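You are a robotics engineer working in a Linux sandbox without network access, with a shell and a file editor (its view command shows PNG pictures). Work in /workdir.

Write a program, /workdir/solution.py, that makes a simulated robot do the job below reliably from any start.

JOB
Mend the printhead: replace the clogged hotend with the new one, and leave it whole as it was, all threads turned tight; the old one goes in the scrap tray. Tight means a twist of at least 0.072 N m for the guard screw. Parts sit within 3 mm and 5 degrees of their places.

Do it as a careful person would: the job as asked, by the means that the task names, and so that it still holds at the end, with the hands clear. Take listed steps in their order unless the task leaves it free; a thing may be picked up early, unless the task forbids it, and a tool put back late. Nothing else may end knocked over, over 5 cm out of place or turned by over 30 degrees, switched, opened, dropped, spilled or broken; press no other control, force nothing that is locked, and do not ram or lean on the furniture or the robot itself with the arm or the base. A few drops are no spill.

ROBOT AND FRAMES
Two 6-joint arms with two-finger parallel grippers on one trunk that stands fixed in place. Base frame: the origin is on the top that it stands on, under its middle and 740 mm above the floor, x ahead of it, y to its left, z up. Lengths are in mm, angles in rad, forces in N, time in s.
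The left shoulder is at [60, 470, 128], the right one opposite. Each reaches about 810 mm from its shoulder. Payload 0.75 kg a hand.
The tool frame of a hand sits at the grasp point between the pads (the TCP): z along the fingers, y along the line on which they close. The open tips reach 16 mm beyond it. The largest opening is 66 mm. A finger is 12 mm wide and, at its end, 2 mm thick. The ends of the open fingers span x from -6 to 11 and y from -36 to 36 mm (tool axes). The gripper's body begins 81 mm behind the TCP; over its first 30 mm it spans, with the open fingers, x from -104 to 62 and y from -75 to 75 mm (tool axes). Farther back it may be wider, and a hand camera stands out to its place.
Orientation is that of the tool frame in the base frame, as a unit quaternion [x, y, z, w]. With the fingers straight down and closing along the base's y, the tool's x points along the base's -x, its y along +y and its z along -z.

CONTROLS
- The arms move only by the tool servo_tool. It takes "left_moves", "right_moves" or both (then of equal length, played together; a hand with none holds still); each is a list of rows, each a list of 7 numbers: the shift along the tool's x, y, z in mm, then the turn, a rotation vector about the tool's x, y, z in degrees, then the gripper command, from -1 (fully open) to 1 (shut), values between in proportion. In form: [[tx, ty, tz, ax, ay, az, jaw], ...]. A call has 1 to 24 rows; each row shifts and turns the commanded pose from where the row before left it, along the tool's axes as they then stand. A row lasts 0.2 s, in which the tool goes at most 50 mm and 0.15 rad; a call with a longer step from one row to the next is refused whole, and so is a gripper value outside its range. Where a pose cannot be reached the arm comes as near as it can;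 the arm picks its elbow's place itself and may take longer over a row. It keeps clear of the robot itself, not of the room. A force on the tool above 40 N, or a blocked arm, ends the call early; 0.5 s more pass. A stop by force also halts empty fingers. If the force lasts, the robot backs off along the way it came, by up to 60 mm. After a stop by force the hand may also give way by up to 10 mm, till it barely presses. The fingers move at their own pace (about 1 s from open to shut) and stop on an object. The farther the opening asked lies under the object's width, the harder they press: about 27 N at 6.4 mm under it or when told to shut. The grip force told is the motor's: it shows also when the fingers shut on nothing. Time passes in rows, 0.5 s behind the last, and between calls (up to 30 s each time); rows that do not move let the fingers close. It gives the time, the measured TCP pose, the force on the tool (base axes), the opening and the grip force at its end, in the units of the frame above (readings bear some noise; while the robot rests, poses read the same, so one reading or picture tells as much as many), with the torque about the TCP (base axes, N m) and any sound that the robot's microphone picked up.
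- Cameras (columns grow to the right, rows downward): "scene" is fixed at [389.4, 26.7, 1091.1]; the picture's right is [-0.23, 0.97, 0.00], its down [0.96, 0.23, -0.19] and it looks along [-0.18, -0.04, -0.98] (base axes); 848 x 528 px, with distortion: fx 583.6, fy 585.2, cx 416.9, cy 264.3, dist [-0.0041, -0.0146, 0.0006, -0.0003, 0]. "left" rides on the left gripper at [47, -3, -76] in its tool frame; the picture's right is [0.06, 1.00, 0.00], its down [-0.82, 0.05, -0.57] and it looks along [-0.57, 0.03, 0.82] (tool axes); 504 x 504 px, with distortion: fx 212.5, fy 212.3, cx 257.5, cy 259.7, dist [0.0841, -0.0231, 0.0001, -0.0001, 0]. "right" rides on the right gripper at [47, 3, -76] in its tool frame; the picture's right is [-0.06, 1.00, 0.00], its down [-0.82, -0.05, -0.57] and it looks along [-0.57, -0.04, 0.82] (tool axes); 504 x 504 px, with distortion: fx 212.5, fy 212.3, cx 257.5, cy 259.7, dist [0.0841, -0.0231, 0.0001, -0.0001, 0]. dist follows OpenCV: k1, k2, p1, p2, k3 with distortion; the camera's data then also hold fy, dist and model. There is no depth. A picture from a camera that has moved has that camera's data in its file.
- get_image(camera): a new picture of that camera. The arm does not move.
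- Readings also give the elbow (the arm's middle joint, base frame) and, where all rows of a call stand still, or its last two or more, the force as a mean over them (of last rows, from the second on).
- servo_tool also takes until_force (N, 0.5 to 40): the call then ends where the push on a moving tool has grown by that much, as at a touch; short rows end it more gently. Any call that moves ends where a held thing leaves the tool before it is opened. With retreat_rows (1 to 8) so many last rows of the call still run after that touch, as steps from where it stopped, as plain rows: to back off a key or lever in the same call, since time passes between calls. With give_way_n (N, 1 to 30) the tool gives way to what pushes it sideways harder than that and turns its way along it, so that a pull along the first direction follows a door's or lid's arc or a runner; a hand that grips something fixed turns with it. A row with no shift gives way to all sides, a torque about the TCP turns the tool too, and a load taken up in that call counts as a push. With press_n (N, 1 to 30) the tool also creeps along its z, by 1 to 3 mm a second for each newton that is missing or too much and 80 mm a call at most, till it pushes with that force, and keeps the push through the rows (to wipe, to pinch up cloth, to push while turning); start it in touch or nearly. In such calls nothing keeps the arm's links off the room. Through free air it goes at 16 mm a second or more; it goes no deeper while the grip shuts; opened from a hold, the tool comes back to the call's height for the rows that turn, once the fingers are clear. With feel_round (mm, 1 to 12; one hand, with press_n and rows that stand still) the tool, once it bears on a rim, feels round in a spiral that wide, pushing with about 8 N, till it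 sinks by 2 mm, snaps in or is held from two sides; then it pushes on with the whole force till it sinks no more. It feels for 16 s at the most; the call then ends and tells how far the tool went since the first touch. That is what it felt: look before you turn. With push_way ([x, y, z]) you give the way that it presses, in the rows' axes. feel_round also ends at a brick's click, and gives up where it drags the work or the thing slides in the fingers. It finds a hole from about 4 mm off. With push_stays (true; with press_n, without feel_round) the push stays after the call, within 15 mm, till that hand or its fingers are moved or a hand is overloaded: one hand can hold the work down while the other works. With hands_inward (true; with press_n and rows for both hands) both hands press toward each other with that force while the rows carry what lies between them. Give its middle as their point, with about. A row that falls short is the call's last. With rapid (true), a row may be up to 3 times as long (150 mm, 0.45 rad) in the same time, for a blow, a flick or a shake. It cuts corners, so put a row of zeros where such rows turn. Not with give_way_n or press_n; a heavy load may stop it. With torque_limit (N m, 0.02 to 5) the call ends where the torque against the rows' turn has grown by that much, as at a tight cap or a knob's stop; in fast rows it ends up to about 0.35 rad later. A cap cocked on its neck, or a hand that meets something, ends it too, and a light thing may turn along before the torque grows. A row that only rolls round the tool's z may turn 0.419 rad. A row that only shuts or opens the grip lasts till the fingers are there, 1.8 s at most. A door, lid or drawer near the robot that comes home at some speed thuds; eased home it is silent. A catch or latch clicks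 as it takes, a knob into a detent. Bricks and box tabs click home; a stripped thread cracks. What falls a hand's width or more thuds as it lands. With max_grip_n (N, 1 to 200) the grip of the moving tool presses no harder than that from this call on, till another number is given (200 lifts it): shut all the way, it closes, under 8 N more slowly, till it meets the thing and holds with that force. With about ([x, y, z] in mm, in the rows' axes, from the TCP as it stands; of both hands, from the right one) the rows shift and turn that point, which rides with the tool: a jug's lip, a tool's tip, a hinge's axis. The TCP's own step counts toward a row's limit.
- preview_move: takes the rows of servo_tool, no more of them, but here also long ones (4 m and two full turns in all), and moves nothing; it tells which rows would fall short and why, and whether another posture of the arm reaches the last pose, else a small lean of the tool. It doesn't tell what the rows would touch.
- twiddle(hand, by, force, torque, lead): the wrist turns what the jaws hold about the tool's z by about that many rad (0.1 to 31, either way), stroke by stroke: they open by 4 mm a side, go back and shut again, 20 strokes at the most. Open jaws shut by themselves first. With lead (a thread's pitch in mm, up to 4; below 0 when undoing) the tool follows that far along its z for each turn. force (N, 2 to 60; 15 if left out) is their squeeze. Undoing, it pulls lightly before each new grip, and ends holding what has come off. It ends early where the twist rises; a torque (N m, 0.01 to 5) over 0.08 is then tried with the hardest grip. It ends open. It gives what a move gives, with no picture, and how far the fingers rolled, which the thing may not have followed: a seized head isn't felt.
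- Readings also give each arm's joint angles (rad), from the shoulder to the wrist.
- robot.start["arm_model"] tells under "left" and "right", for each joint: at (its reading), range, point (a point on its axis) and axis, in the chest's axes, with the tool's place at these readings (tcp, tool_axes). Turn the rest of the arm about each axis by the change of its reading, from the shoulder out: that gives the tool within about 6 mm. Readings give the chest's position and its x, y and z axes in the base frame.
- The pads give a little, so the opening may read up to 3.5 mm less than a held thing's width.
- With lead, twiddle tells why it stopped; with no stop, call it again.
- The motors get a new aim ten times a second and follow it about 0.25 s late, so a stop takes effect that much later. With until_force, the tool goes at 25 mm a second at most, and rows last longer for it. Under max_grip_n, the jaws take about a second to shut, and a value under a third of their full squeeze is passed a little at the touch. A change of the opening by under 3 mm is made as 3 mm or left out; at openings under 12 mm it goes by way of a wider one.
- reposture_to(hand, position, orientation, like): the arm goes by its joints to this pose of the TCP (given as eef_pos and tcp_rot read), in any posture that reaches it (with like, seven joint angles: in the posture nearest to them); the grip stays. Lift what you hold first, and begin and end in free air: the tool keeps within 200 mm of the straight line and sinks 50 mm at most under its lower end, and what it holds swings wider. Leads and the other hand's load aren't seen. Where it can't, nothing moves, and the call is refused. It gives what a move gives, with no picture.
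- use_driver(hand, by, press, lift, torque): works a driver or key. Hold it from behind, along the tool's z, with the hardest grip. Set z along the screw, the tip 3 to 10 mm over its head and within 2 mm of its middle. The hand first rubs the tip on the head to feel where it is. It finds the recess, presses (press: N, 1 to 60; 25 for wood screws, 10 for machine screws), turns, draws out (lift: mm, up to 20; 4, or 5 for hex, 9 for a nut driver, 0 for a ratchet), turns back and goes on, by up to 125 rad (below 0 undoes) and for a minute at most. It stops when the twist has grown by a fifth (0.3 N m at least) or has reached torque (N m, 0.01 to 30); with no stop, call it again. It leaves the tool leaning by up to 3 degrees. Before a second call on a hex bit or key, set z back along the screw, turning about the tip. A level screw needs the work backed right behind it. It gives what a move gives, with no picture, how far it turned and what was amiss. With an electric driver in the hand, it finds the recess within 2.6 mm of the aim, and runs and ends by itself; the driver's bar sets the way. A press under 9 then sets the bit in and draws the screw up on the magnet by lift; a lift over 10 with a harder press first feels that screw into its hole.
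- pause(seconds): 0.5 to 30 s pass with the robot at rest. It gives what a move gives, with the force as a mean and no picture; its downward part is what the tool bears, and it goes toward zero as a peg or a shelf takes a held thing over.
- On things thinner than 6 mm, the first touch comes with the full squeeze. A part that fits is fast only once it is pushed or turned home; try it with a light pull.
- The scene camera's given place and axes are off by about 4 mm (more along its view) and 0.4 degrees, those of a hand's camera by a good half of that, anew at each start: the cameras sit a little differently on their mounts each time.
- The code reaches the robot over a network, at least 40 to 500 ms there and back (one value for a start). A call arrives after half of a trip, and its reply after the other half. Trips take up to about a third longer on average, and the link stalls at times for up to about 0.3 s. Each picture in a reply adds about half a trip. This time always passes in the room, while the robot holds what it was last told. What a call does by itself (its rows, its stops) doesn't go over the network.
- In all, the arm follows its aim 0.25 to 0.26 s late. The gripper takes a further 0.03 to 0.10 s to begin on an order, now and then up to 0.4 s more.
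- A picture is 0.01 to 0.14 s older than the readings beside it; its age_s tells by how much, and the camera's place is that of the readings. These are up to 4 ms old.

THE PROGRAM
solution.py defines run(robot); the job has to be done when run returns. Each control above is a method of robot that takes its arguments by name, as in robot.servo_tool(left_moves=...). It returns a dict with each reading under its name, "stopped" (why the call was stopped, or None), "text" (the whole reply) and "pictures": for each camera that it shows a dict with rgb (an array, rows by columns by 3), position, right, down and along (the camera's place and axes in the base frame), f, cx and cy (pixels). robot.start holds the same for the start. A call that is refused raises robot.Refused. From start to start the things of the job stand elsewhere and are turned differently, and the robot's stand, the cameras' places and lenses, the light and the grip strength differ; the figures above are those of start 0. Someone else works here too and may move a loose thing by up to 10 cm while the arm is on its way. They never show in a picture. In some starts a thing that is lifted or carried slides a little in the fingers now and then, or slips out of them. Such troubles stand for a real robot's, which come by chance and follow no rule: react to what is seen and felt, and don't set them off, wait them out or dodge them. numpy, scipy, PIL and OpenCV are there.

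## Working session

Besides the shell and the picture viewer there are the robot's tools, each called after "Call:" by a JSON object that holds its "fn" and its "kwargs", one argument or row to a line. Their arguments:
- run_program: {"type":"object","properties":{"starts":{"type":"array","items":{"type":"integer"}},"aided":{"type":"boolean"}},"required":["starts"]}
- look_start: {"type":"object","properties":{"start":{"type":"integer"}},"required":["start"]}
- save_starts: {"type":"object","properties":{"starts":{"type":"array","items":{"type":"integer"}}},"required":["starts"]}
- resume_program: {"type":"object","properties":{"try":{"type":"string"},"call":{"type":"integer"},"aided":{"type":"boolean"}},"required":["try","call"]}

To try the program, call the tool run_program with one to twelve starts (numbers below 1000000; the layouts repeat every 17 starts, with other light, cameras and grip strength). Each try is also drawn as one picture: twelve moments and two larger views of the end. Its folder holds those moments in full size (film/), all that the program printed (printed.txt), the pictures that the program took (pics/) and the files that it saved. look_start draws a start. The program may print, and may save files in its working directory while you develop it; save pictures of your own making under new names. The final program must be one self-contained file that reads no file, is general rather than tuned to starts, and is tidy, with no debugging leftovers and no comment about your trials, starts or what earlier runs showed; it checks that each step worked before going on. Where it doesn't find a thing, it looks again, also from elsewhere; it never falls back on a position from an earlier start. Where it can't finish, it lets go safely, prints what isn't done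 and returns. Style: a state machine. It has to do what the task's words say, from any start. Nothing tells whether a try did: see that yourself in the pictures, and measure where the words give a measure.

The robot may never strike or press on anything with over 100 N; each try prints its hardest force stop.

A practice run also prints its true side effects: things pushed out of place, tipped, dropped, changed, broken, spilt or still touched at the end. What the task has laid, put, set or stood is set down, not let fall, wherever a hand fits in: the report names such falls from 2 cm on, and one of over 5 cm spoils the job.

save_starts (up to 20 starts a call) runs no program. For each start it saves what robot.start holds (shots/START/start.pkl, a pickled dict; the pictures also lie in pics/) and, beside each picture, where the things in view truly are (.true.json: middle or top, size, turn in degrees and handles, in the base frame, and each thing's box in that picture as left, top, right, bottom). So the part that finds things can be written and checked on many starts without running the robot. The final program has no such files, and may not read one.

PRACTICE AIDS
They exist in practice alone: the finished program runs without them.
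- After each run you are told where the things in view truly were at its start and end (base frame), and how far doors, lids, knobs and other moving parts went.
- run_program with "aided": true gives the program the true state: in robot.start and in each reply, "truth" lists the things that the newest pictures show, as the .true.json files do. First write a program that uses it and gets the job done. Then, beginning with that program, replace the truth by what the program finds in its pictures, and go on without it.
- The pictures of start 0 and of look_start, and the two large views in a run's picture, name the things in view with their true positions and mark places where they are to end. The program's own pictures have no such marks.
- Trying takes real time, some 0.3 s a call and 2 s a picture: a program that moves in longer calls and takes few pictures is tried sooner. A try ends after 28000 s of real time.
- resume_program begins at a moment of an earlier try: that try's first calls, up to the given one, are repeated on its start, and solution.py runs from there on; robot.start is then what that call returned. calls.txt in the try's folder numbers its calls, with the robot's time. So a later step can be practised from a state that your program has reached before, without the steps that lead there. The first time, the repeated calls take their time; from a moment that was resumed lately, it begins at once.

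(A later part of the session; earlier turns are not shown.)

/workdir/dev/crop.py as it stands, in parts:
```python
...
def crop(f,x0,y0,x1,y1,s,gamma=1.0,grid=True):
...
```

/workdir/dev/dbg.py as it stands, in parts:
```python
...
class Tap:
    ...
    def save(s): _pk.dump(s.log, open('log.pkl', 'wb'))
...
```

Call:
{"fn": "run_program", "kwargs": {
  "starts": [65,66,67,68],
  "aided": false
}}

```text
start 65: the program ran to its end; ended at 1074 s after 697 calls; force stops 0; side effects: none; picture: runs/097_start65/film.png
truly, at the start (base frame, mm): new hotend middle [202.0, -132.0, 11.0], turned 109.0 degrees; neck clamp middle [181.0, 70.0, 35.0], turned -90.0 degrees; fan duct middle [162.0, 70.0, 29.0], turned -90.0 degrees; small fan middle [159.0, 70.0, 49.0], turned -90.0 degrees; fan guard middle [162.0, 70.0, 53.0], turned -90.0 degrees; guard screw middle [181.0, 100.0, 54.0], turned -90.0 degrees; guard screw middle [181.0, 40.0, 54.0], turned -90.0 degrees; clogged hotend middle [156.0, 70.0, 23.0], turned -90.0 degrees; scrap tray top [68.0, -275.0, 4.0], turned -90.0 degrees; cross screwdriver middle [247.0, -241.0, 101.0], turned -109.0 degrees; electric cross screwdriver middle [221.0, -320.0, 159.0], turned -109.0 degrees; leaflet middle [455.0, 44.0, 133.0], turned -84.0 degrees; way bar (green end pushed in: it drives in; red: o middle [225.0, -321.0, 108.0], slid to -5.0 (shut -5.0, open 5.0); tool block middle [233.0, -280.0, 35.0], turned -109.0 degrees; electric cross screwdriver shaft middle [220.0, -320.0, 55.0], turned to -0.0 degrees (shut 0.0, open 360.0); printhead carriage middle [188.0, 70.0, 30.0], turned -90.0 degrees
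truly, at the end (base frame, mm): new hotend middle [157.0, 70.0, 23.0], turned -90.0 degrees; neck clamp middle [182.0, 69.0, 35.0], turned -90.0 degrees; fan duct middle [162.0, 69.0, 29.0], turned -89.0 degrees; small fan middle [159.0, 69.0, 49.0], turned -89.0 degrees; fan guard middle [163.0, 69.0, 53.0], turned -89.0 degrees; guard screw middle [181.0, 100.0, 54.0], turned -79.0 degrees; guard screw middle [181.0, 40.0, 54.0], turned 32.0 degrees; clogged hotend middle [69.0, -263.0, 15.0], turned 121.0 degrees; scrap tray top [68.0, -275.0, 4.0], turned -90.0 degrees; electric cross screwdriver middle [221.0, -318.0, 159.0], turned -108.0 degrees; cross screwdriver middle [247.0, -240.0, 101.0], turned -109.0 degrees; way bar (green end pushed in: it drives in; red: o middle [225.0, -320.0, 109.0], slid to -5.0 (shut -5.0, open 5.0); electric cross screwdriver shaft middle [220.0, -319.0, 55.0], turned to 8565.9 degrees (shut 0.0, open 360.0); tool block middle [233.0, -279.0, 35.0], turned -109.0 degrees; scrap tray middle [68.0, -275.0, 13.0], turned -90.0 degrees; screw block middle [48.0, 240.0, 7.0], turned -90.0 degrees
truly, parts that move: way bar (green end pushed in: it drives in; red: o slides from -5 (shut) to 5 (open) mm: -5 at the start, -5 to 5 on the way, -5 at the end; electric cross screwdriver shaft turns from 0 (shut) to 360 (open) degrees: -0 at the start, -0 to 13269.9 on the way, 8565.9 at the end
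Done: the new hotend is in, the guard screws are tight, and the clogged hotend lies in the scrap tray.

start 66: the program ran to its end; ended at 3791 s after 3088 calls; force stops 0; side effects: none; picture: runs/097_start66/film.png
truly, at the start (base frame, mm): new hotend middle [99.0, -88.0, 11.0], turned -178.0 degrees; neck clamp middle [181.0, 70.0, 35.0], turned -90.0 degrees; fan duct middle [162.0, 70.0, 29.0], turned -90.0 degrees; small fan middle [159.0, 70.0, 49.0], turned -90.0 degrees; fan guard middle [162.0, 70.0, 53.0], turned -90.0 degrees; guard screw middle [181.0, 100.0, 54.0], turned -90.0 degrees; guard screw middle [181.0, 40.0, 54.0], turned -90.0 degrees; clogged hotend middle [156.0, 70.0, 23.0], turned -90.0 degrees; scrap tray top [68.0, -275.0, 4.0], turned -90.0 degrees; electric cross screwdriver middle [291.0, -197.0, 159.0], turned -85.0 degrees; cross screwdriver middle [283.0, -114.0, 101.0], turned -85.0 degrees; way bar (green end pushed in: it drives in; red: o middle [296.0, -197.0, 108.0], slid to -5.0 (shut -5.0, open 5.0); electric cross screwdriver shaft middle [290.0, -198.0, 55.0], turned to -0.0 degrees (shut 0.0, open 360.0); tool block middle [286.0, -155.0, 35.0], turned -85.0 degrees; printhead carriage middle [188.0, 70.0, 30.0], turned -90.0 degrees; leaflet middle [477.0, -17.0, 133.0], turned -84.0 degrees
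truly, at the end (base frame, mm): new hotend middle [156.0, 78.0, 27.0], turned -87.0 degrees; neck clamp middle [182.0, 78.0, 38.0], turned -90.0 degrees; fan duct middle [162.0, 79.0, 33.0], turned -91.0 degrees; small fan middle [159.0, 77.0, 53.0], turned -91.0 degrees; fan guard middle [124.0, 225.0, 3.0], turned 180.0 degrees; guard screw middle [153.0, 205.0, 7.0], turned 173.0 degrees; guard screw middle [95.0, 206.0, 7.0], turned 35.0 degrees; clogged hotend middle [68.0, -260.0, 15.0], turned 121.0 degrees; scrap tray top [67.0, -270.0, 4.0], turned -90.0 degrees; electric cross screwdriver middle [290.0, -196.0, 159.0], turned -99.0 degrees; way bar (green end pushed in: it drives in; red: o middle [295.0, -198.0, 109.0], slid to -5.0 (shut -5.0, open 5.0); cross screwdriver middle [283.0, -114.0, 101.0], turned -85.0 degrees; electric cross screwdriver shaft middle [290.0, -197.0, 55.0], turned to 10144.1 degrees (shut 0.0, open 360.0); scrap tray middle [67.0, -270.0, 13.0], turned -90.0 degrees; screw block middle [48.0, 240.0, 7.0], turned -90.0 degrees; tool block middle [286.0, -155.0, 35.0], turned -85.0 degrees
truly, parts that move: way bar (green end pushed in: it drives in; red: o slides from -5 (shut) to 5 (open) mm: -5 at the start, -5 to -5 on the way, -5 at the end; electric cross screwdriver shaft turns from 0 (shut) to 360 (open) degrees: -0 at the start, -0 to 10144.1 on the way, 10144.1 at the end
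Trouble: a screw does not hang in the guard
Trouble: a screw does not hang in the guard
Trouble: the fan guard does not find its seat
Trouble: the fan guard does not find its seat
Trouble: the fan guard does not find its seat
Trouble: the screws do not come to hang over their posts
Trouble: a screw does not hang in the guard
Trouble: the fan guard does not find its seat
Not done: guard_on, tighten, finish

start 67: the program ran to its end; ended at 1142 s after 792 calls; force stops 0; side effects: none; picture: runs/097_start67/film.png
truly, at the start (base frame, mm): new hotend middle [235.0, 4.0, 11.0], turned 115.0 degrees; neck clamp middle [131.0, 120.0, 35.0], turned -90.0 degrees; fan duct middle [112.0, 120.0, 29.0], turned -90.0 degrees; small fan middle [109.0, 120.0, 49.0], turned -90.0 degrees; fan guard middle [112.0, 120.0, 53.0], turned -90.0 degrees; guard screw middle [131.0, 150.0, 54.0], turned -90.0 degrees; guard screw middle [131.0, 90.0, 54.0], turned -90.0 degrees; clogged hotend middle [106.0, 120.0, 23.0], turned -90.0 degrees; scrap tray top [18.0, -225.0, 4.0], turned -90.0 degrees; leaflet middle [394.0, -11.0, 133.0], turned -91.0 degrees; cross screwdriver middle [163.0, -174.0, 101.0], turned -64.0 degrees; electric cross screwdriver middle [200.0, -248.0, 159.0], turned -64.0 degrees; way bar (green end pushed in: it drives in; red: o middle [204.0, -247.0, 108.0], slid to -5.0 (shut -5.0, open 5.0); tool block middle [181.0, -211.0, 35.0], turned -64.0 degrees; printhead carriage middle [138.0, 120.0, 30.0], turned -90.0 degrees; scrap tray middle [18.0, -225.0, 13.0], turned -90.0 degrees
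truly, at the end (base frame, mm): new hotend middle [106.0, 120.0, 23.0], turned -90.0 degrees; neck clamp middle [132.0, 120.0, 35.0], turned -90.0 degrees; fan duct middle [112.0, 120.0, 29.0], turned -90.0 degrees; small fan middle [109.0, 120.0, 49.0], turned -90.0 degrees; fan guard middle [112.0, 119.0, 53.0], turned -90.0 degrees; guard screw middle [131.0, 150.0, 54.0], turned 19.0 degrees; guard screw middle [131.0, 90.0, 54.0], turned -108.0 degrees; clogged hotend middle [16.0, -221.0, 15.0], turned -30.0 degrees; scrap tray top [18.0, -225.0, 4.0], turned -90.0 degrees; electric cross screwdriver middle [199.0, -252.0, 159.0], turned -64.0 degrees; cross screwdriver middle [163.0, -174.0, 101.0], turned -64.0 degrees; way bar (green end pushed in: it drives in; red: o middle [204.0, -249.0, 109.0], slid to -5.0 (shut -5.0, open 5.0); electric cross screwdriver shaft middle [199.0, -250.0, 55.0], turned to 5958.4 degrees (shut 0.0, open 360.0); tool block middle [181.0, -211.0, 35.0], turned -64.0 degrees; printhead carriage middle [138.0, 120.0, 30.0], turned -90.0 degrees; scrap tray middle [18.0, -225.0, 13.0], turned -90.0 degrees
truly, parts that move: way bar (green end pushed in: it drives in; red: o slides from -5 (shut) to 5 (open) mm: -5 at the start, -5 to 5 on the way, -5 at the end; electric cross screwdriver shaft turns from 0 (shut) to 360 (open) degrees: -0 at the start, -0 to 10553.4 on the way, 5958.4 at the end
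Trouble: the driver's bar did not switch
Done: the new hotend is in, the guard screws are tight, and the clogged hotend lies in the scrap tray.

start 68: the program ran to its end; ended at 1445 s after 736 calls; force stops 0; side effects: none; picture: runs/097_start68/film.png
truly, at the start (base frame, mm): new hotend middle [114.0, -13.0, 11.0], turned 167.0 degrees; fan duct middle [138.0, -170.0, 29.0], turned 90.0 degrees; small fan middle [141.0, -170.0, 49.0], turned 90.0 degrees; fan guard middle [138.0, -170.0, 53.0], turned 90.0 degrees; guard screw middle [119.0, -200.0, 54.0], turned 90.0 degrees; guard screw middle [119.0, -140.0, 54.0], turned 90.0 degrees; clogged hotend middle [144.0, -170.0, 23.0], turned 90.0 degrees; scrap tray top [232.0, 175.0, 4.0], turned 90.0 degrees; screw block middle [252.0, -340.0, 7.0], turned 90.0 degrees; printhead carriage middle [112.0, -170.0, 30.0], turned 90.0 degrees; electric cross screwdriver middle [81.0, 223.0, 159.0], turned 66.0 degrees; scrap tray middle [232.0, 175.0, 13.0], turned 90.0 degrees; way bar (green end pushed in: it drives in; red: o middle [76.0, 225.0, 108.0], slid to -5.0 (shut -5.0, open 5.0)
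truly, at the end (base frame, mm): 
truly, parts that move: way bar (green end pushed in: it drives in; red: o slides from -5 (shut) to 5 (open) mm: -5 at the start, -5 to -5 on the way, -5 at the end; electric cross screwdriver shaft turns from 0 (shut) to 360 (open) degrees: -0 at the start, -0 to 11145.3 on the way, 11145.3 at the end
Trouble: the driver does not go into its hole
Trouble: the fan duct has slipped from the fingers
Trouble: no clear view of the fan duct
Trouble: no clear view of the fan duct
Trouble: no clear view of the fan duct
Trouble: no clear view of the fan duct
Trouble: no clear view of the fan duct
Trouble: no clear view of the fan duct
Trouble: no clear view of the fan duct
Trouble: no clear view of the fan duct
Not done: duct_on, fan_on, guard_on, tighten, finish
```

```bash
cd /workdir; cat src/*.py | cmp - solution.py && echo same; ls runs/097_start66/film runs/097_start68/film; ls runs/097_start66/pics | wc -l
```

```text
same
runs/097_start66/film:
00_0s.png
01_92s.png
02_227s.png
03_533s.png
04_819s.png
05_1181s.png
06_1585s.png
07_1948s.png
08_2325s.png
09_2857s.png
10_3293s.png
11_3791s.png

runs/097_start68/film:
00_0s.png
01_66s.png
02_140s.png
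03_276s.png
04_450s.png
05_618s.png
06_786s.png
07_956s.png
08_1121s.png
09_1207s.png
10_1305s.png
11_1445s.png
986
```

View /workdir/runs/097_start68/film.png

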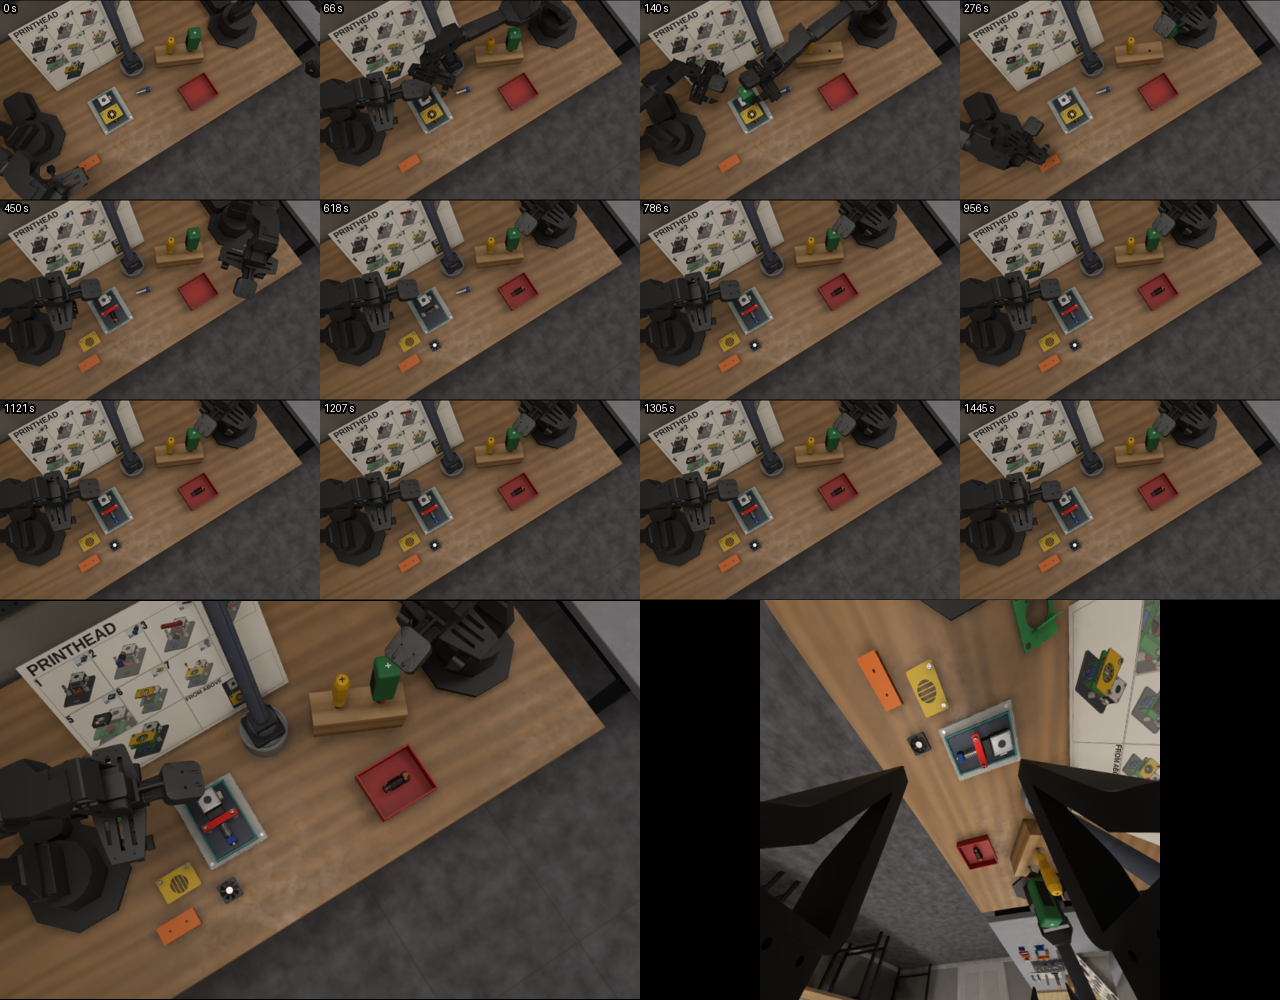

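View /workdir/runs/097_start66/film.png

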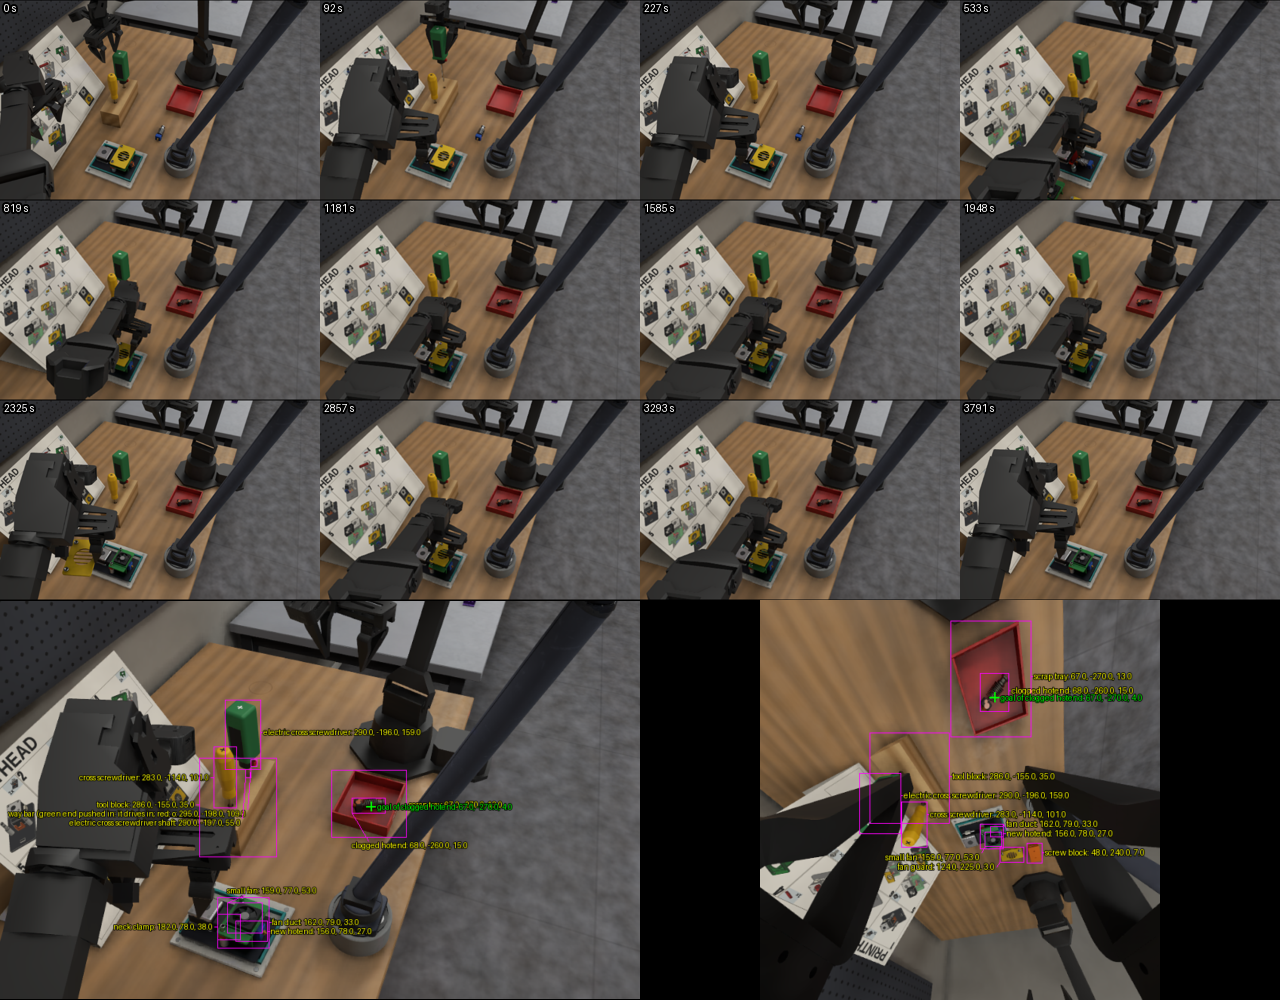

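```bash
cd /workdir; cat src/50_bench.py
```

```text
# --------------------------------------------------------------------------- the bench: what is where

MARGIN, OWN_MARGIN = 22.0, 13.0
ON_TABLE = (3, 3, 1.5, 0.01, 0.01, 0.05)
SPOTTED = (8, 8, 2, 0.01, 0.01, 0.12)
IN_HAND = (1.5, 1.5, 1.5, 0.03, 0.03, 0.03)


def apart(these, those):
    """The least gap between two sets of balls."""
    return (np.linalg.norm(these[:, None, :3] - those[:, :3], axis=2) - these[:, 3:] - those[:, 3]).min()


class Thing:
    """A thing, where it is (in the base frame, or on a hand or another thing) and how well that is known.

    lies are its poses at rest on the table but for place and yaw, the upright one first. guises are
    (shape, change of pose) pairs that differ too little to be told apart from afar.
    """

    def __init__(self, name, shape, rest=0.0):
        self.name, self.shape = name, shape
        self.lies, self.guises = [shift(*-shape.mark[:2], rest)], []
        self.on = self.place = None
        self.fallen = self.unproven = False
        self.grip_play = np.ones(6)
        self.loosen(ON_TABLE)

    @property
    def pose(self):
        return self.place if self.on is None else self.on.pose @ self.place

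    @property
    def middle(self):
        return apply(self.pose, self.shape.mark)

    @property
    def vague(self):
        """Whether the thing has not been seen from close by where it now is."""
        return self.place is None or self.doubt[0, 0] > 5 ** 2

    @property
    def toppled(self):
        return self.on is None and self.place is not None and self.place[2, 2] < 0.8

    def grounded(self, frame):
        """The pose at rest on the table that is nearest to frame."""
        lie = max(self.lies, key=lambda lie: lie[2, :3] @ frame[2, :3])
        return level(frame @ inverse(lie), 0) @ lie

    def put(self, frame, on=None, doubt=ON_TABLE):
        self.on, self.place = on, frame if on is None else inverse(on.pose) @ frame
        self.loosen(doubt)

    def loosen(self, doubt):
        """Sets how far the pose may be off, along and about the thing's axes; alike for all if it has had a fall."""
        if self.toppled or (self.fallen and self.on is None):
            doubt = np.repeat(np.reshape(doubt, (2, 3)).max(1), 3)
        self.doubt = np.diag(np.square(doubt, dtype=float))

    def widen(self, doubt):
        known = self.doubt
        self.loosen(doubt)
        self.doubt += known

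    def likeness(self, picture):
        """What, besides its outline, speaks for the thing lying as it is taken to."""
        return -0.1 * self.toppled

    def rides(self, *carriers):
        return self in carriers or self.on in carriers or (isinstance(self.on, Thing) and self.on.rides(*carriers))


class Room:
    """A map, made from pictures, of how far each spot lies from anything but bare table."""

    CORNER, STEP = np.array([-200.0, -480.0]), 4.0

    def __init__(self, pictures):
        xs, ys = (np.arange(low, high, self.STEP) for low, high in zip(self.CORNER, (500, 480)))
        cells = grid(xs, ys, [0.0]).reshape(len(xs), len(ys), 3)
        central = (np.abs(cells[..., 0] - 120) < 170) & (np.abs(cells[..., 1]) < 350)
        bare = np.zeros(central.shape, bool)
        for picture in pictures:
            shown = picture.shows(cells) & (apply(inverse(picture.camera), cells)[..., 2] > 30)
            colour = sample(picture.log, picture.pixels(cells)) @ np.transpose([PALE, GREEN, BRIGHT])
            off = np.abs(colour - np.median(colour[shown & central], axis=0))
            bare |= shown & (off < (0.17, 0.07, 0.6)).all(2)
        self.map = cv2.distanceTransform(np.uint8(np.pad(bare[1:-1, 1:-1], 1)), cv2.DIST_L2, 5) * self.STEP

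    def __call__(self, points):
        return sample(self.map, ((points[:, :2] - self.CORNER) / self.STEP)[:, ::-1])


class Route:
    """Plans an arm's way between two sets of joint angles. gap(q) tells how much room there is at each."""

    def __init__(self, arm, start, goal, gap):
        self.arm, self.start, self.goal, self.gap = arm, start, goal, gap
        self.ends = [(arm.forward(q), gap(q)) for q in (start, goal)]

    def steps(self, a, b):
        way = norm(self.arm.forward(a)[:3, 3] - self.arm.forward(b)[:3, 3])
        count = int(max(way / 28, np.abs(b - a)[:5].max() / 0.09, abs(b - a)[5] / 0.12)) + 1
        return list(np.linspace(a, b, count + 1)[1:]) if np.abs(b - a).max() > 1e-4 else []

    def clear(self, q, margin):
        """Whether there is that margin at q; near the ends of the way, about as much as there will do."""
        place = self.arm.forward(q)[:3, 3]
        return self.gap(q) > min(margin, *(gap + margin / 90 * norm(place - tool[:3, 3]) for tool, gap in self.ends)) - 3

    def raised(self, tool, height, inward):
        """Joint angles for a tool pose lifted to a height, and drawn toward the shoulder as far as it needs."""
        pull = unit(np.r_[self.arm.shoulder[:2] - tool[:2, 3], 0])
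        places = (shift(*(pull * way + Z * (height - tool[2, 3]))) @ tool for way in range(inward, inward + 200, 20))
        return self.arm.joints(next(filter(self.arm.reaches, places), tool))

    def over_the_top(self, margin):
        """The straight way, or the lowest one that goes up, across and down."""
        top = max(tool[2, 3] for tool, _ in self.ends)
        for rise, inward in ((None, 0), (0, 0), (30, 0), (70, 0), (30, 90), (130, 0), (130, 90), (200, 0), (200, 120)):
            corners = [self.raised(tool, top + rise, inward) for tool, _ in self.ends if rise is not None]
            stops = [self.start, *corners, self.goal]
            path = [q for a, b in zip(stops, stops[1:]) for q in self.steps(a, b)] or [self.goal]
            if all(self.clear(q, margin) for q in path):
                return path

    def roundabout(self, margin):
        """A way found by growing clear ways from both ends till two meet. The hand tilts little more than at the ends."""
        arm, dice, trees = self.arm, np.random.default_rng(0), ([[self.start]], [[self.goal]])
        most_tilt = max(tilt_of(tool) for tool, _ in self.ends) + 0.3

        def fit(q):
            return arm.reaches(arm.forward(q)) and tilt_of(arm.forward(q)) < most_tilt and self.clear(q, margin)

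        def nearest(tree, q):
            return min(tree, key=lambda way: norm((way[-1] - q) * (1, 1, 1, 0.4, 0.4, 0.2)))

        for turn in range(400):
            aim = self.start + (self.goal - self.start) * dice.random() + dice.normal(size=6) * (0.3, 0.4, 0.4, 0.1, 0.3, 0.2)
            way = nearest(trees[turn % 2], aim)
            grown = list(itertools.takewhile(fit, self.steps(way[-1], aim)))
            if grown:
                way = way + grown + grown[-1:]
                trees[turn % 2].append(way)
                other = nearest(trees[1 - turn % 2], way[-1])
                link = self.steps(way[-1], other[-1])
                if all(map(fit, link)):
                    return (way + link + other[::-1])[::1 - 2 * (turn % 2)]

    def plan(self):
        """A list of joint angles that leads from the start to the goal, or None."""
        ways = (find(margin) for margin in (MARGIN, 9) for find in (self.over_the_top, self.roundabout))
        return next(filter(None, ways), None)


class Bench:
    """Keeps track of the things, looks for them, and leads the arms among them."""

    def __init__(self, robot, arms, nest, things):
        self.robot, self.arms, self.nest, self.all = robot, arms, nest, things
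        self.scene_change = np.eye(4)

    @property
    def things(self):
        return [thing for thing in self.all if thing.place is not None]

    # ---- looking

    def scene_picture(self):
        picture = Picture(self.robot.get_image(camera="scene")["pictures"]["scene"])
        picture.camera = self.scene_change @ picture.camera
        return picture

    def observe(self, arm, *subjects, picture=None, hand=(1.2, 0.006)):
        """Fits the subjects, what they carry and, if the printhead is near, the hand's pose to a picture of the hand.

        Gives for each thing the share of its outline that was where the fit has it.
        """
        picture = picture or arm.picture()
        tool, to_camera = arm.pose, inverse(picture.camera)
        near_nest = norm(picture.camera[:3, 3] - self.nest.middle) < 340 and picture.shows(self.nest.pose[None, :3, 3])[0]
        drawn = [thing for thing in self.things if thing.rides(*subjects, *[self.nest] * int(near_nest))
                 and (thing.shape is not SCREW or thing in subjects)]
        roots = {arm: np.diag(np.repeat(hand, 3))} if near_nest else {}
        roots.update({thing: np.linalg.cholesky(thing.doubt + np.diag([0.08] * 3 + [0.001] * 3) ** 2)
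                      for thing in drawn if thing is not self.nest})
        slots = {item: slice(6 * k, 6 * k + 6) for k, item in enumerate(roots)}
        hands = {other: other.pose for other in self.arms}

        def change(item, x):
            return from_twist(roots[item] @ x[slots[item]]) if item in roots else np.eye(4)

        def pose_at(item, x):
            if isinstance(item, Arm):
                return hands[item] @ change(item, x)
            own = item.place @ about(item.shape.mark, change(item, x))
            return own if item.on is None else pose_at(item.on, x) @ own

        def scene(x):
            view = inverse(pose_at(arm, x) @ arm.mount)
            return [(thing.shape, view @ pose_at(thing, x)) for thing in drawn]

        start = np.zeros(6 * len(roots))
        for item, root in roots.items():
            shape, frame = (PRINTHEAD, self.nest.pose) if item is arm else (item.shape, item.pose)
            width = np.linalg.norm(root * np.array([1, 1, 1, 50, 50, 50])[:, None], 2)
            if width > 2.0:
                view = inverse(pose_at(arm, start) @ arm.mount)

                def frame_at(x):
                    if item is arm:
                        return inverse(tool @ from_twist(root @ x) @ arm.mount) @ frame
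                    return view @ frame @ about(shape.mark, from_twist(root @ x))

                start[slots[item]] = scatter(picture, shape, frame_at, width)
        blockers = [(thing.shape, to_camera @ thing.pose) for thing in self.things if thing not in drawn]
        fit = Fit(picture, scene, np.ones(len(start)), (7, 5, 3, 2, 1.5), start, blockers)
        shares = {thing: fit.hits[k] / max(fit.shown[k], 8) for k, thing in enumerate(drawn)}
        if near_nest and shares[self.nest] > 0.45 and fit.hits[drawn.index(self.nest)] > 20:
            arm.sighted(pose_at(arm, fit.x), roots[arm] @ fit.covariance[:6, :6] @ roots[arm].T)
        for thing in drawn:
            if thing in roots and shares[thing] > 0.45:
                thing.place = thing.place @ about(thing.shape.mark, change(thing, fit.x))
                thing.doubt = roots[thing] @ fit.covariance[slots[thing], slots[thing]] @ roots[thing].T
        return shares

    def spot(self, thing, pictures, span=None, shape=None):
        """Searches pictures for a thing on the table, everywhere or within span of its last place.

        A thing that was seen from close by and is still there keeps its pose.
        """
        region = {} if span is None else {"middle": thing.middle[:2], "span": (span, span)}
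        blockers = [(MAST, np.eye(4))] + [(other.shape, other.pose) for other in self.things if not other.rides(thing)]
        found = []
        for picture in pictures:
            for lie in thing.lies if thing.fallen else thing.lies[:1]:
                found += search(picture, shape or thing.shape, lie, blockers=blockers, **region)
            if any(sure > 0.7 - 0.08 * (span is None) for sure, _ in found):
                break

        def merit(pair):
            sure, frame = pair
            if thing.place is None:
                return sure
            way = norm(apply(frame, thing.shape.mark) - thing.middle)
            return sure - 0.03 * norm(turn_of(inverse(thing.pose) @ frame)) - min(way, 150) / 3000

        found = [pair for pair in found if pair[0] > 0.48]
        if found:
            frame = thing.grounded(max(found, key=merit)[1])
            if thing.vague or norm(apply(frame, thing.shape.mark) - thing.middle) > 25:
                thing.put(frame, doubt=SPOTTED)
                thing.unproven = bool(thing.guises)
        return bool(found)

    def lookouts(self):
        """Pictures from the scene camera, then from the free hands at one lookout after the other."""
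        yield self.scene_picture()
        for radius, turn in ((230, 0), (330, 0.45), (330, -0.4), (230, 0.9)):
            for arm in self.arms:
                if not self.load(arm) and self.travel(arm, self.perch(arm, radius, turn), must=False):
                    yield arm.picture()

    def find(self, thing, must=True, **options):
        if not self.spot(thing, self.lookouts(), **options) and must:
            raise Trouble(f"the {thing.name} is not to be seen")

    def sight(self, arm, thing, least=0.5):
        """Brings a thing on the table up to date from where the hand is. Tells whether it was about where it should be."""
        picture, before, known = arm.picture(), thing.pose, not thing.vague

        def way():
            return norm(thing.middle - apply(before, thing.shape.mark))

        share = self.observe(arm, thing, picture=picture)[thing]
        if share < 0.7:
            seen = thing.place, thing.doubt
            thing.loosen(SPOTTED)
            found = self.spot(thing, [picture], 140)
            unmoved = found and way() < 12
            if not found or (unmoved and known) or self.observe(arm, thing, picture=picture)[thing] < max(share + 0.1, 0.55):
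                thing.place, thing.doubt = seen
                if share < (min(0.3, least) if unmoved else least):
                    thing.loosen(SPOTTED)
                    raise Trouble(f"the {thing.name} is not where it was")
        if thing.unproven and norm(picture.camera[:3, 3] - thing.middle) < 165:
            self.tell_apart(arm, thing, picture)
        return way() < 8 and norm(turn_of(inverse(before) @ thing.pose)) < 0.12

    def tell_apart(self, arm, thing, picture):
        """Gives a thing that of its guises which fits a picture best, together with what it carries."""
        start, fits = thing.place, []
        for thing.shape, change in thing.guises:
            thing.put(start @ change)
            shares = self.observe(arm, thing, picture=picture)
            merit = sum(share for other, share in shares.items() if other.rides(thing)) + thing.likeness(picture)
            fits.append((merit, thing.shape, thing.place, thing.doubt))
        _, thing.shape, thing.place, thing.doubt = max(fits, key=lambda fit: fit[0])
        thing.unproven = False

    def face(self, thing):
        """Brings the camera of the nearer of the free hands that get there before a thing, and gives that arm."""
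        for arm in sorted(self.arms, key=lambda arm: norm(arm.shoulder - thing.middle)):
            views = ([arm.facing(thing.middle, turn, tilt, distance)]
                     for distance in (180, 230, 290) for tilt in (10, 30) for turn in (0, 40, -40))
            poses = None if self.load(arm) else self.choose(arm, views, 35, 15, ignore=[arm.other])
            if poses and self.travel(arm, poses[0], FULL_OPENING, must=False):
                return arm
        raise Trouble(f"no clear view of the {thing.name}")

    def visit(self, thing, **options):
        """Has a close look at a thing on the table."""
        self.sight(self.face(thing), thing, **options)

    # ---- moving among the things

    def load(self, arm):
        return [thing for thing in self.things if thing.rides(arm)]

    def carried(self, arm):
        """Points all over what a hand holds, in the tool's frame."""
        into = inverse(arm.pose)
        return np.vstack([np.zeros((0, 3))] + [apply(into @ thing.pose, thing.shape.points) for thing in self.load(arm)])

    def bulk(self, arm, q, opening=None, carried=None):
        """What a hand holds, the hand and its forearm at joint angles q, as balls."""
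        carried = self.carried(arm) if carried is None else carried
        return np.vstack([np.c_[apply(arm.forward(q), carried), np.full(len(carried), 1.0)], arm.balls(q, opening)])

    def clearance(self, arm, ignore=(), opening=None, table=True, laden=True):
        """A function that gives, for joint angles, the least gap between the arm with its load and all else."""
        carried = self.carried(arm) if laden else np.zeros((0, 3))
        obstacles = [(MAST, np.eye(4))] + [(thing.shape, inverse(thing.pose)) for thing in self.things
                                           if not thing.rides(arm, *ignore)]
        other = arm.other
        other_q = other.joints(other.pose)
        others = np.vstack([other.trunk_balls(other_q)] + [other.balls(other_q)] * (other not in ignore))

        def gap(q):
            balls = self.bulk(arm, q, opening, carried)
            gaps = [(shape.distance(apply(into, balls[:, :3])) - balls[:, 3]).min() for shape, into in obstacles]
            low = balls if table else balls[balls[:, 3] > 20]
            own = apart(balls[:-7], arm.trunk_balls(q)) - OWN_MARGIN
            return min(*gaps, own, apart(balls, others), (low[:, 2] - low[:, 3]).min())

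        return gap

    def choose(self, arm, options, good=MARGIN, least=4.0, **settings):
        """Of lists of poses, the first that the arm reaches with a good gap, or else the one with the best gap."""
        gap, best = self.clearance(arm, **settings), (least, None)
        for poses in options:
            if all(arm.reaches(tool) for tool in poses):
                room = min(gap(arm.joints(tool)) for tool in poses)
                if room >= good:
                    return poses
                if room > best[0]:
                    best = room, poses
        return best[1]

    def perch(self, arm, radius=230, turn=0.0):
        """A pose high over the arm's own side of the table, from which its camera overlooks the middle."""
        heading = arm.heading((200, 0)) - turn * np.sign(arm.heading((200, 0)))
        return leaning((*(arm.shoulder[:2] + radius * np.array([np.cos(heading), np.sin(heading)])), 330), heading, 0)

    def travel(self, arm, target, opening=None, must=True, meet=False):
        """Takes the hand to a true pose by a way that keeps clear of everything.

        Unless the two are to meet, the other hand first goes to its perch if it is in the way.
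        """
        other = arm.other
        start, goal = arm.joints(arm.pose), arm.joints(target)

        def between(q):
            return apart(self.bulk(arm, q), self.bulk(other, other.joints(other.pose)))

        perched = norm((other.pose - self.perch(other))[:3, 3]) < 30
        if not meet and not perched and min(map(between, np.linspace(start, goal, 6)[1:])) < MARGIN / 2:
            self.travel(other, self.perch(other), meet=True)
        gap = self.clearance(arm, opening=max(arm.opening, opening or 0))
        free = (meet or between(goal) > 0) and (must or gap(goal) >= 10)
        path = free and arm.reaches(target) and Route(arm, start, goal, gap).plan()
        if not path:
            if must:
                raise Trouble(f"the {arm.side} hand has no clear way")
            return False
        offsets = np.linspace(arm.joints(arm.read) - start, arm.joints(arm.reading_for(target)) - goal, len(path) + 1)[1:]
        arm.follow(np.array(path) + offsets, opening)
        return True
```

```bash
cd /workdir; python3 - <<'EOF'
from PIL import Image
names=['runs/096_start64/pics/822_left.png','runs/096_start64/pics/824_left.png','runs/096_start60/pics/722_left.png','runs/096_start60/pics/724_left.png']
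out=Image.new('RGB',(1200,1200))
for k,n in enumerate(names):
    out.paste(Image.open(n).convert('RGB').crop((160,70,360,270)).resize((600,600),Image.LANCZOS),(600*(k%2),600*(k//2)))
out.save('/tmp/screws_64_vs_60.png')
EOF
cmp solution.py runs/097_start68/solution.py && cmp solution.py runs/096_start57/solution.py && echo "solution.py is the version that was tried"
```

```text
solution.py is the version that was tried
```

View /tmp/screws_64_vs_60.png

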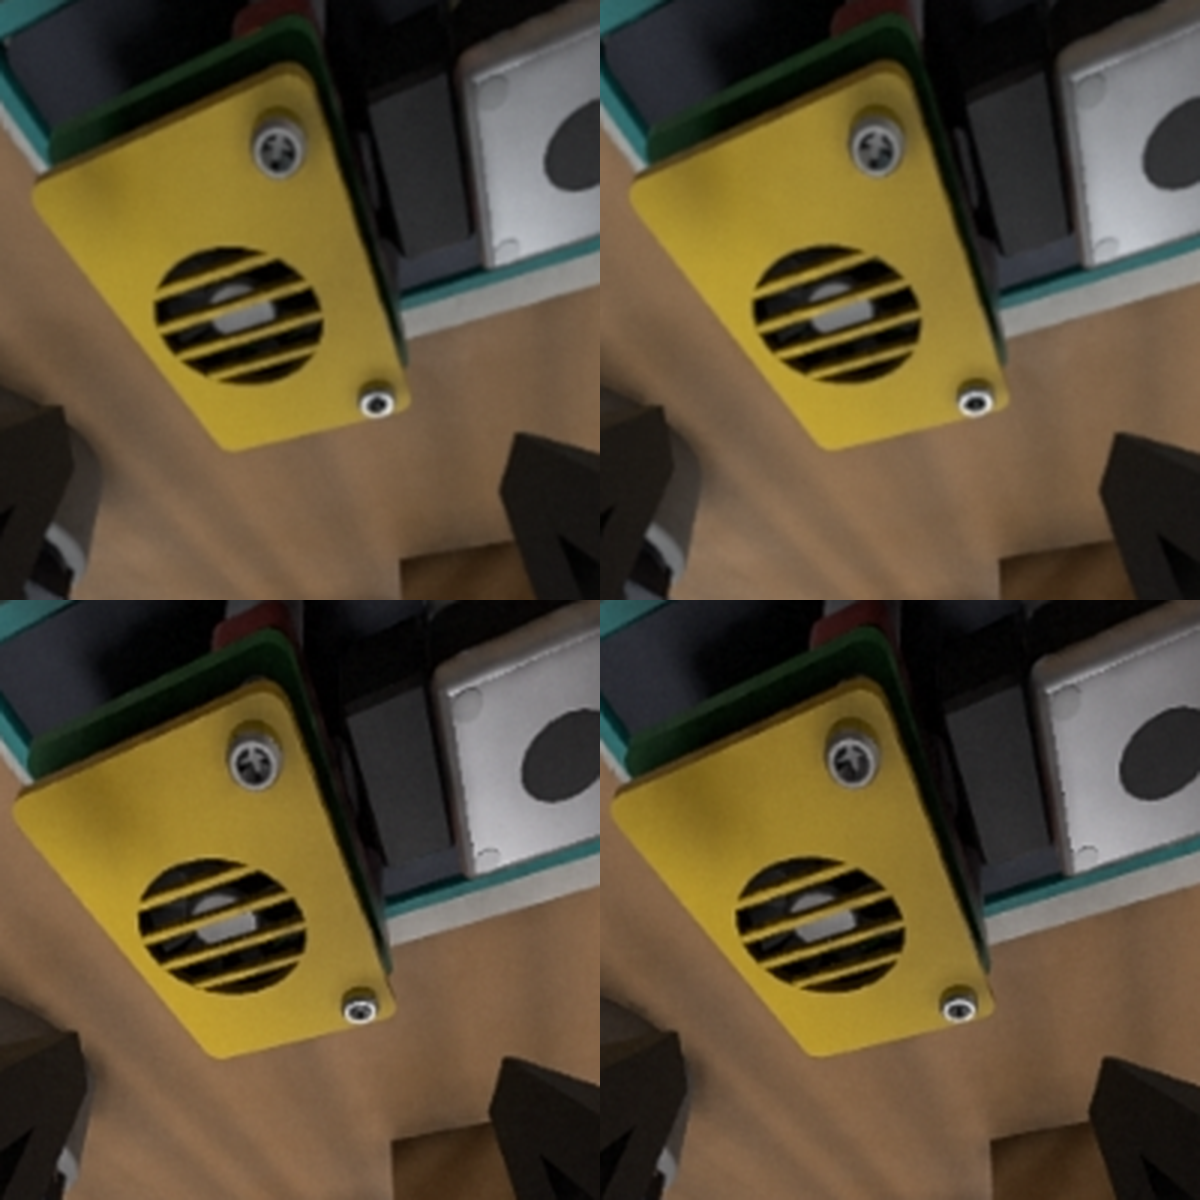

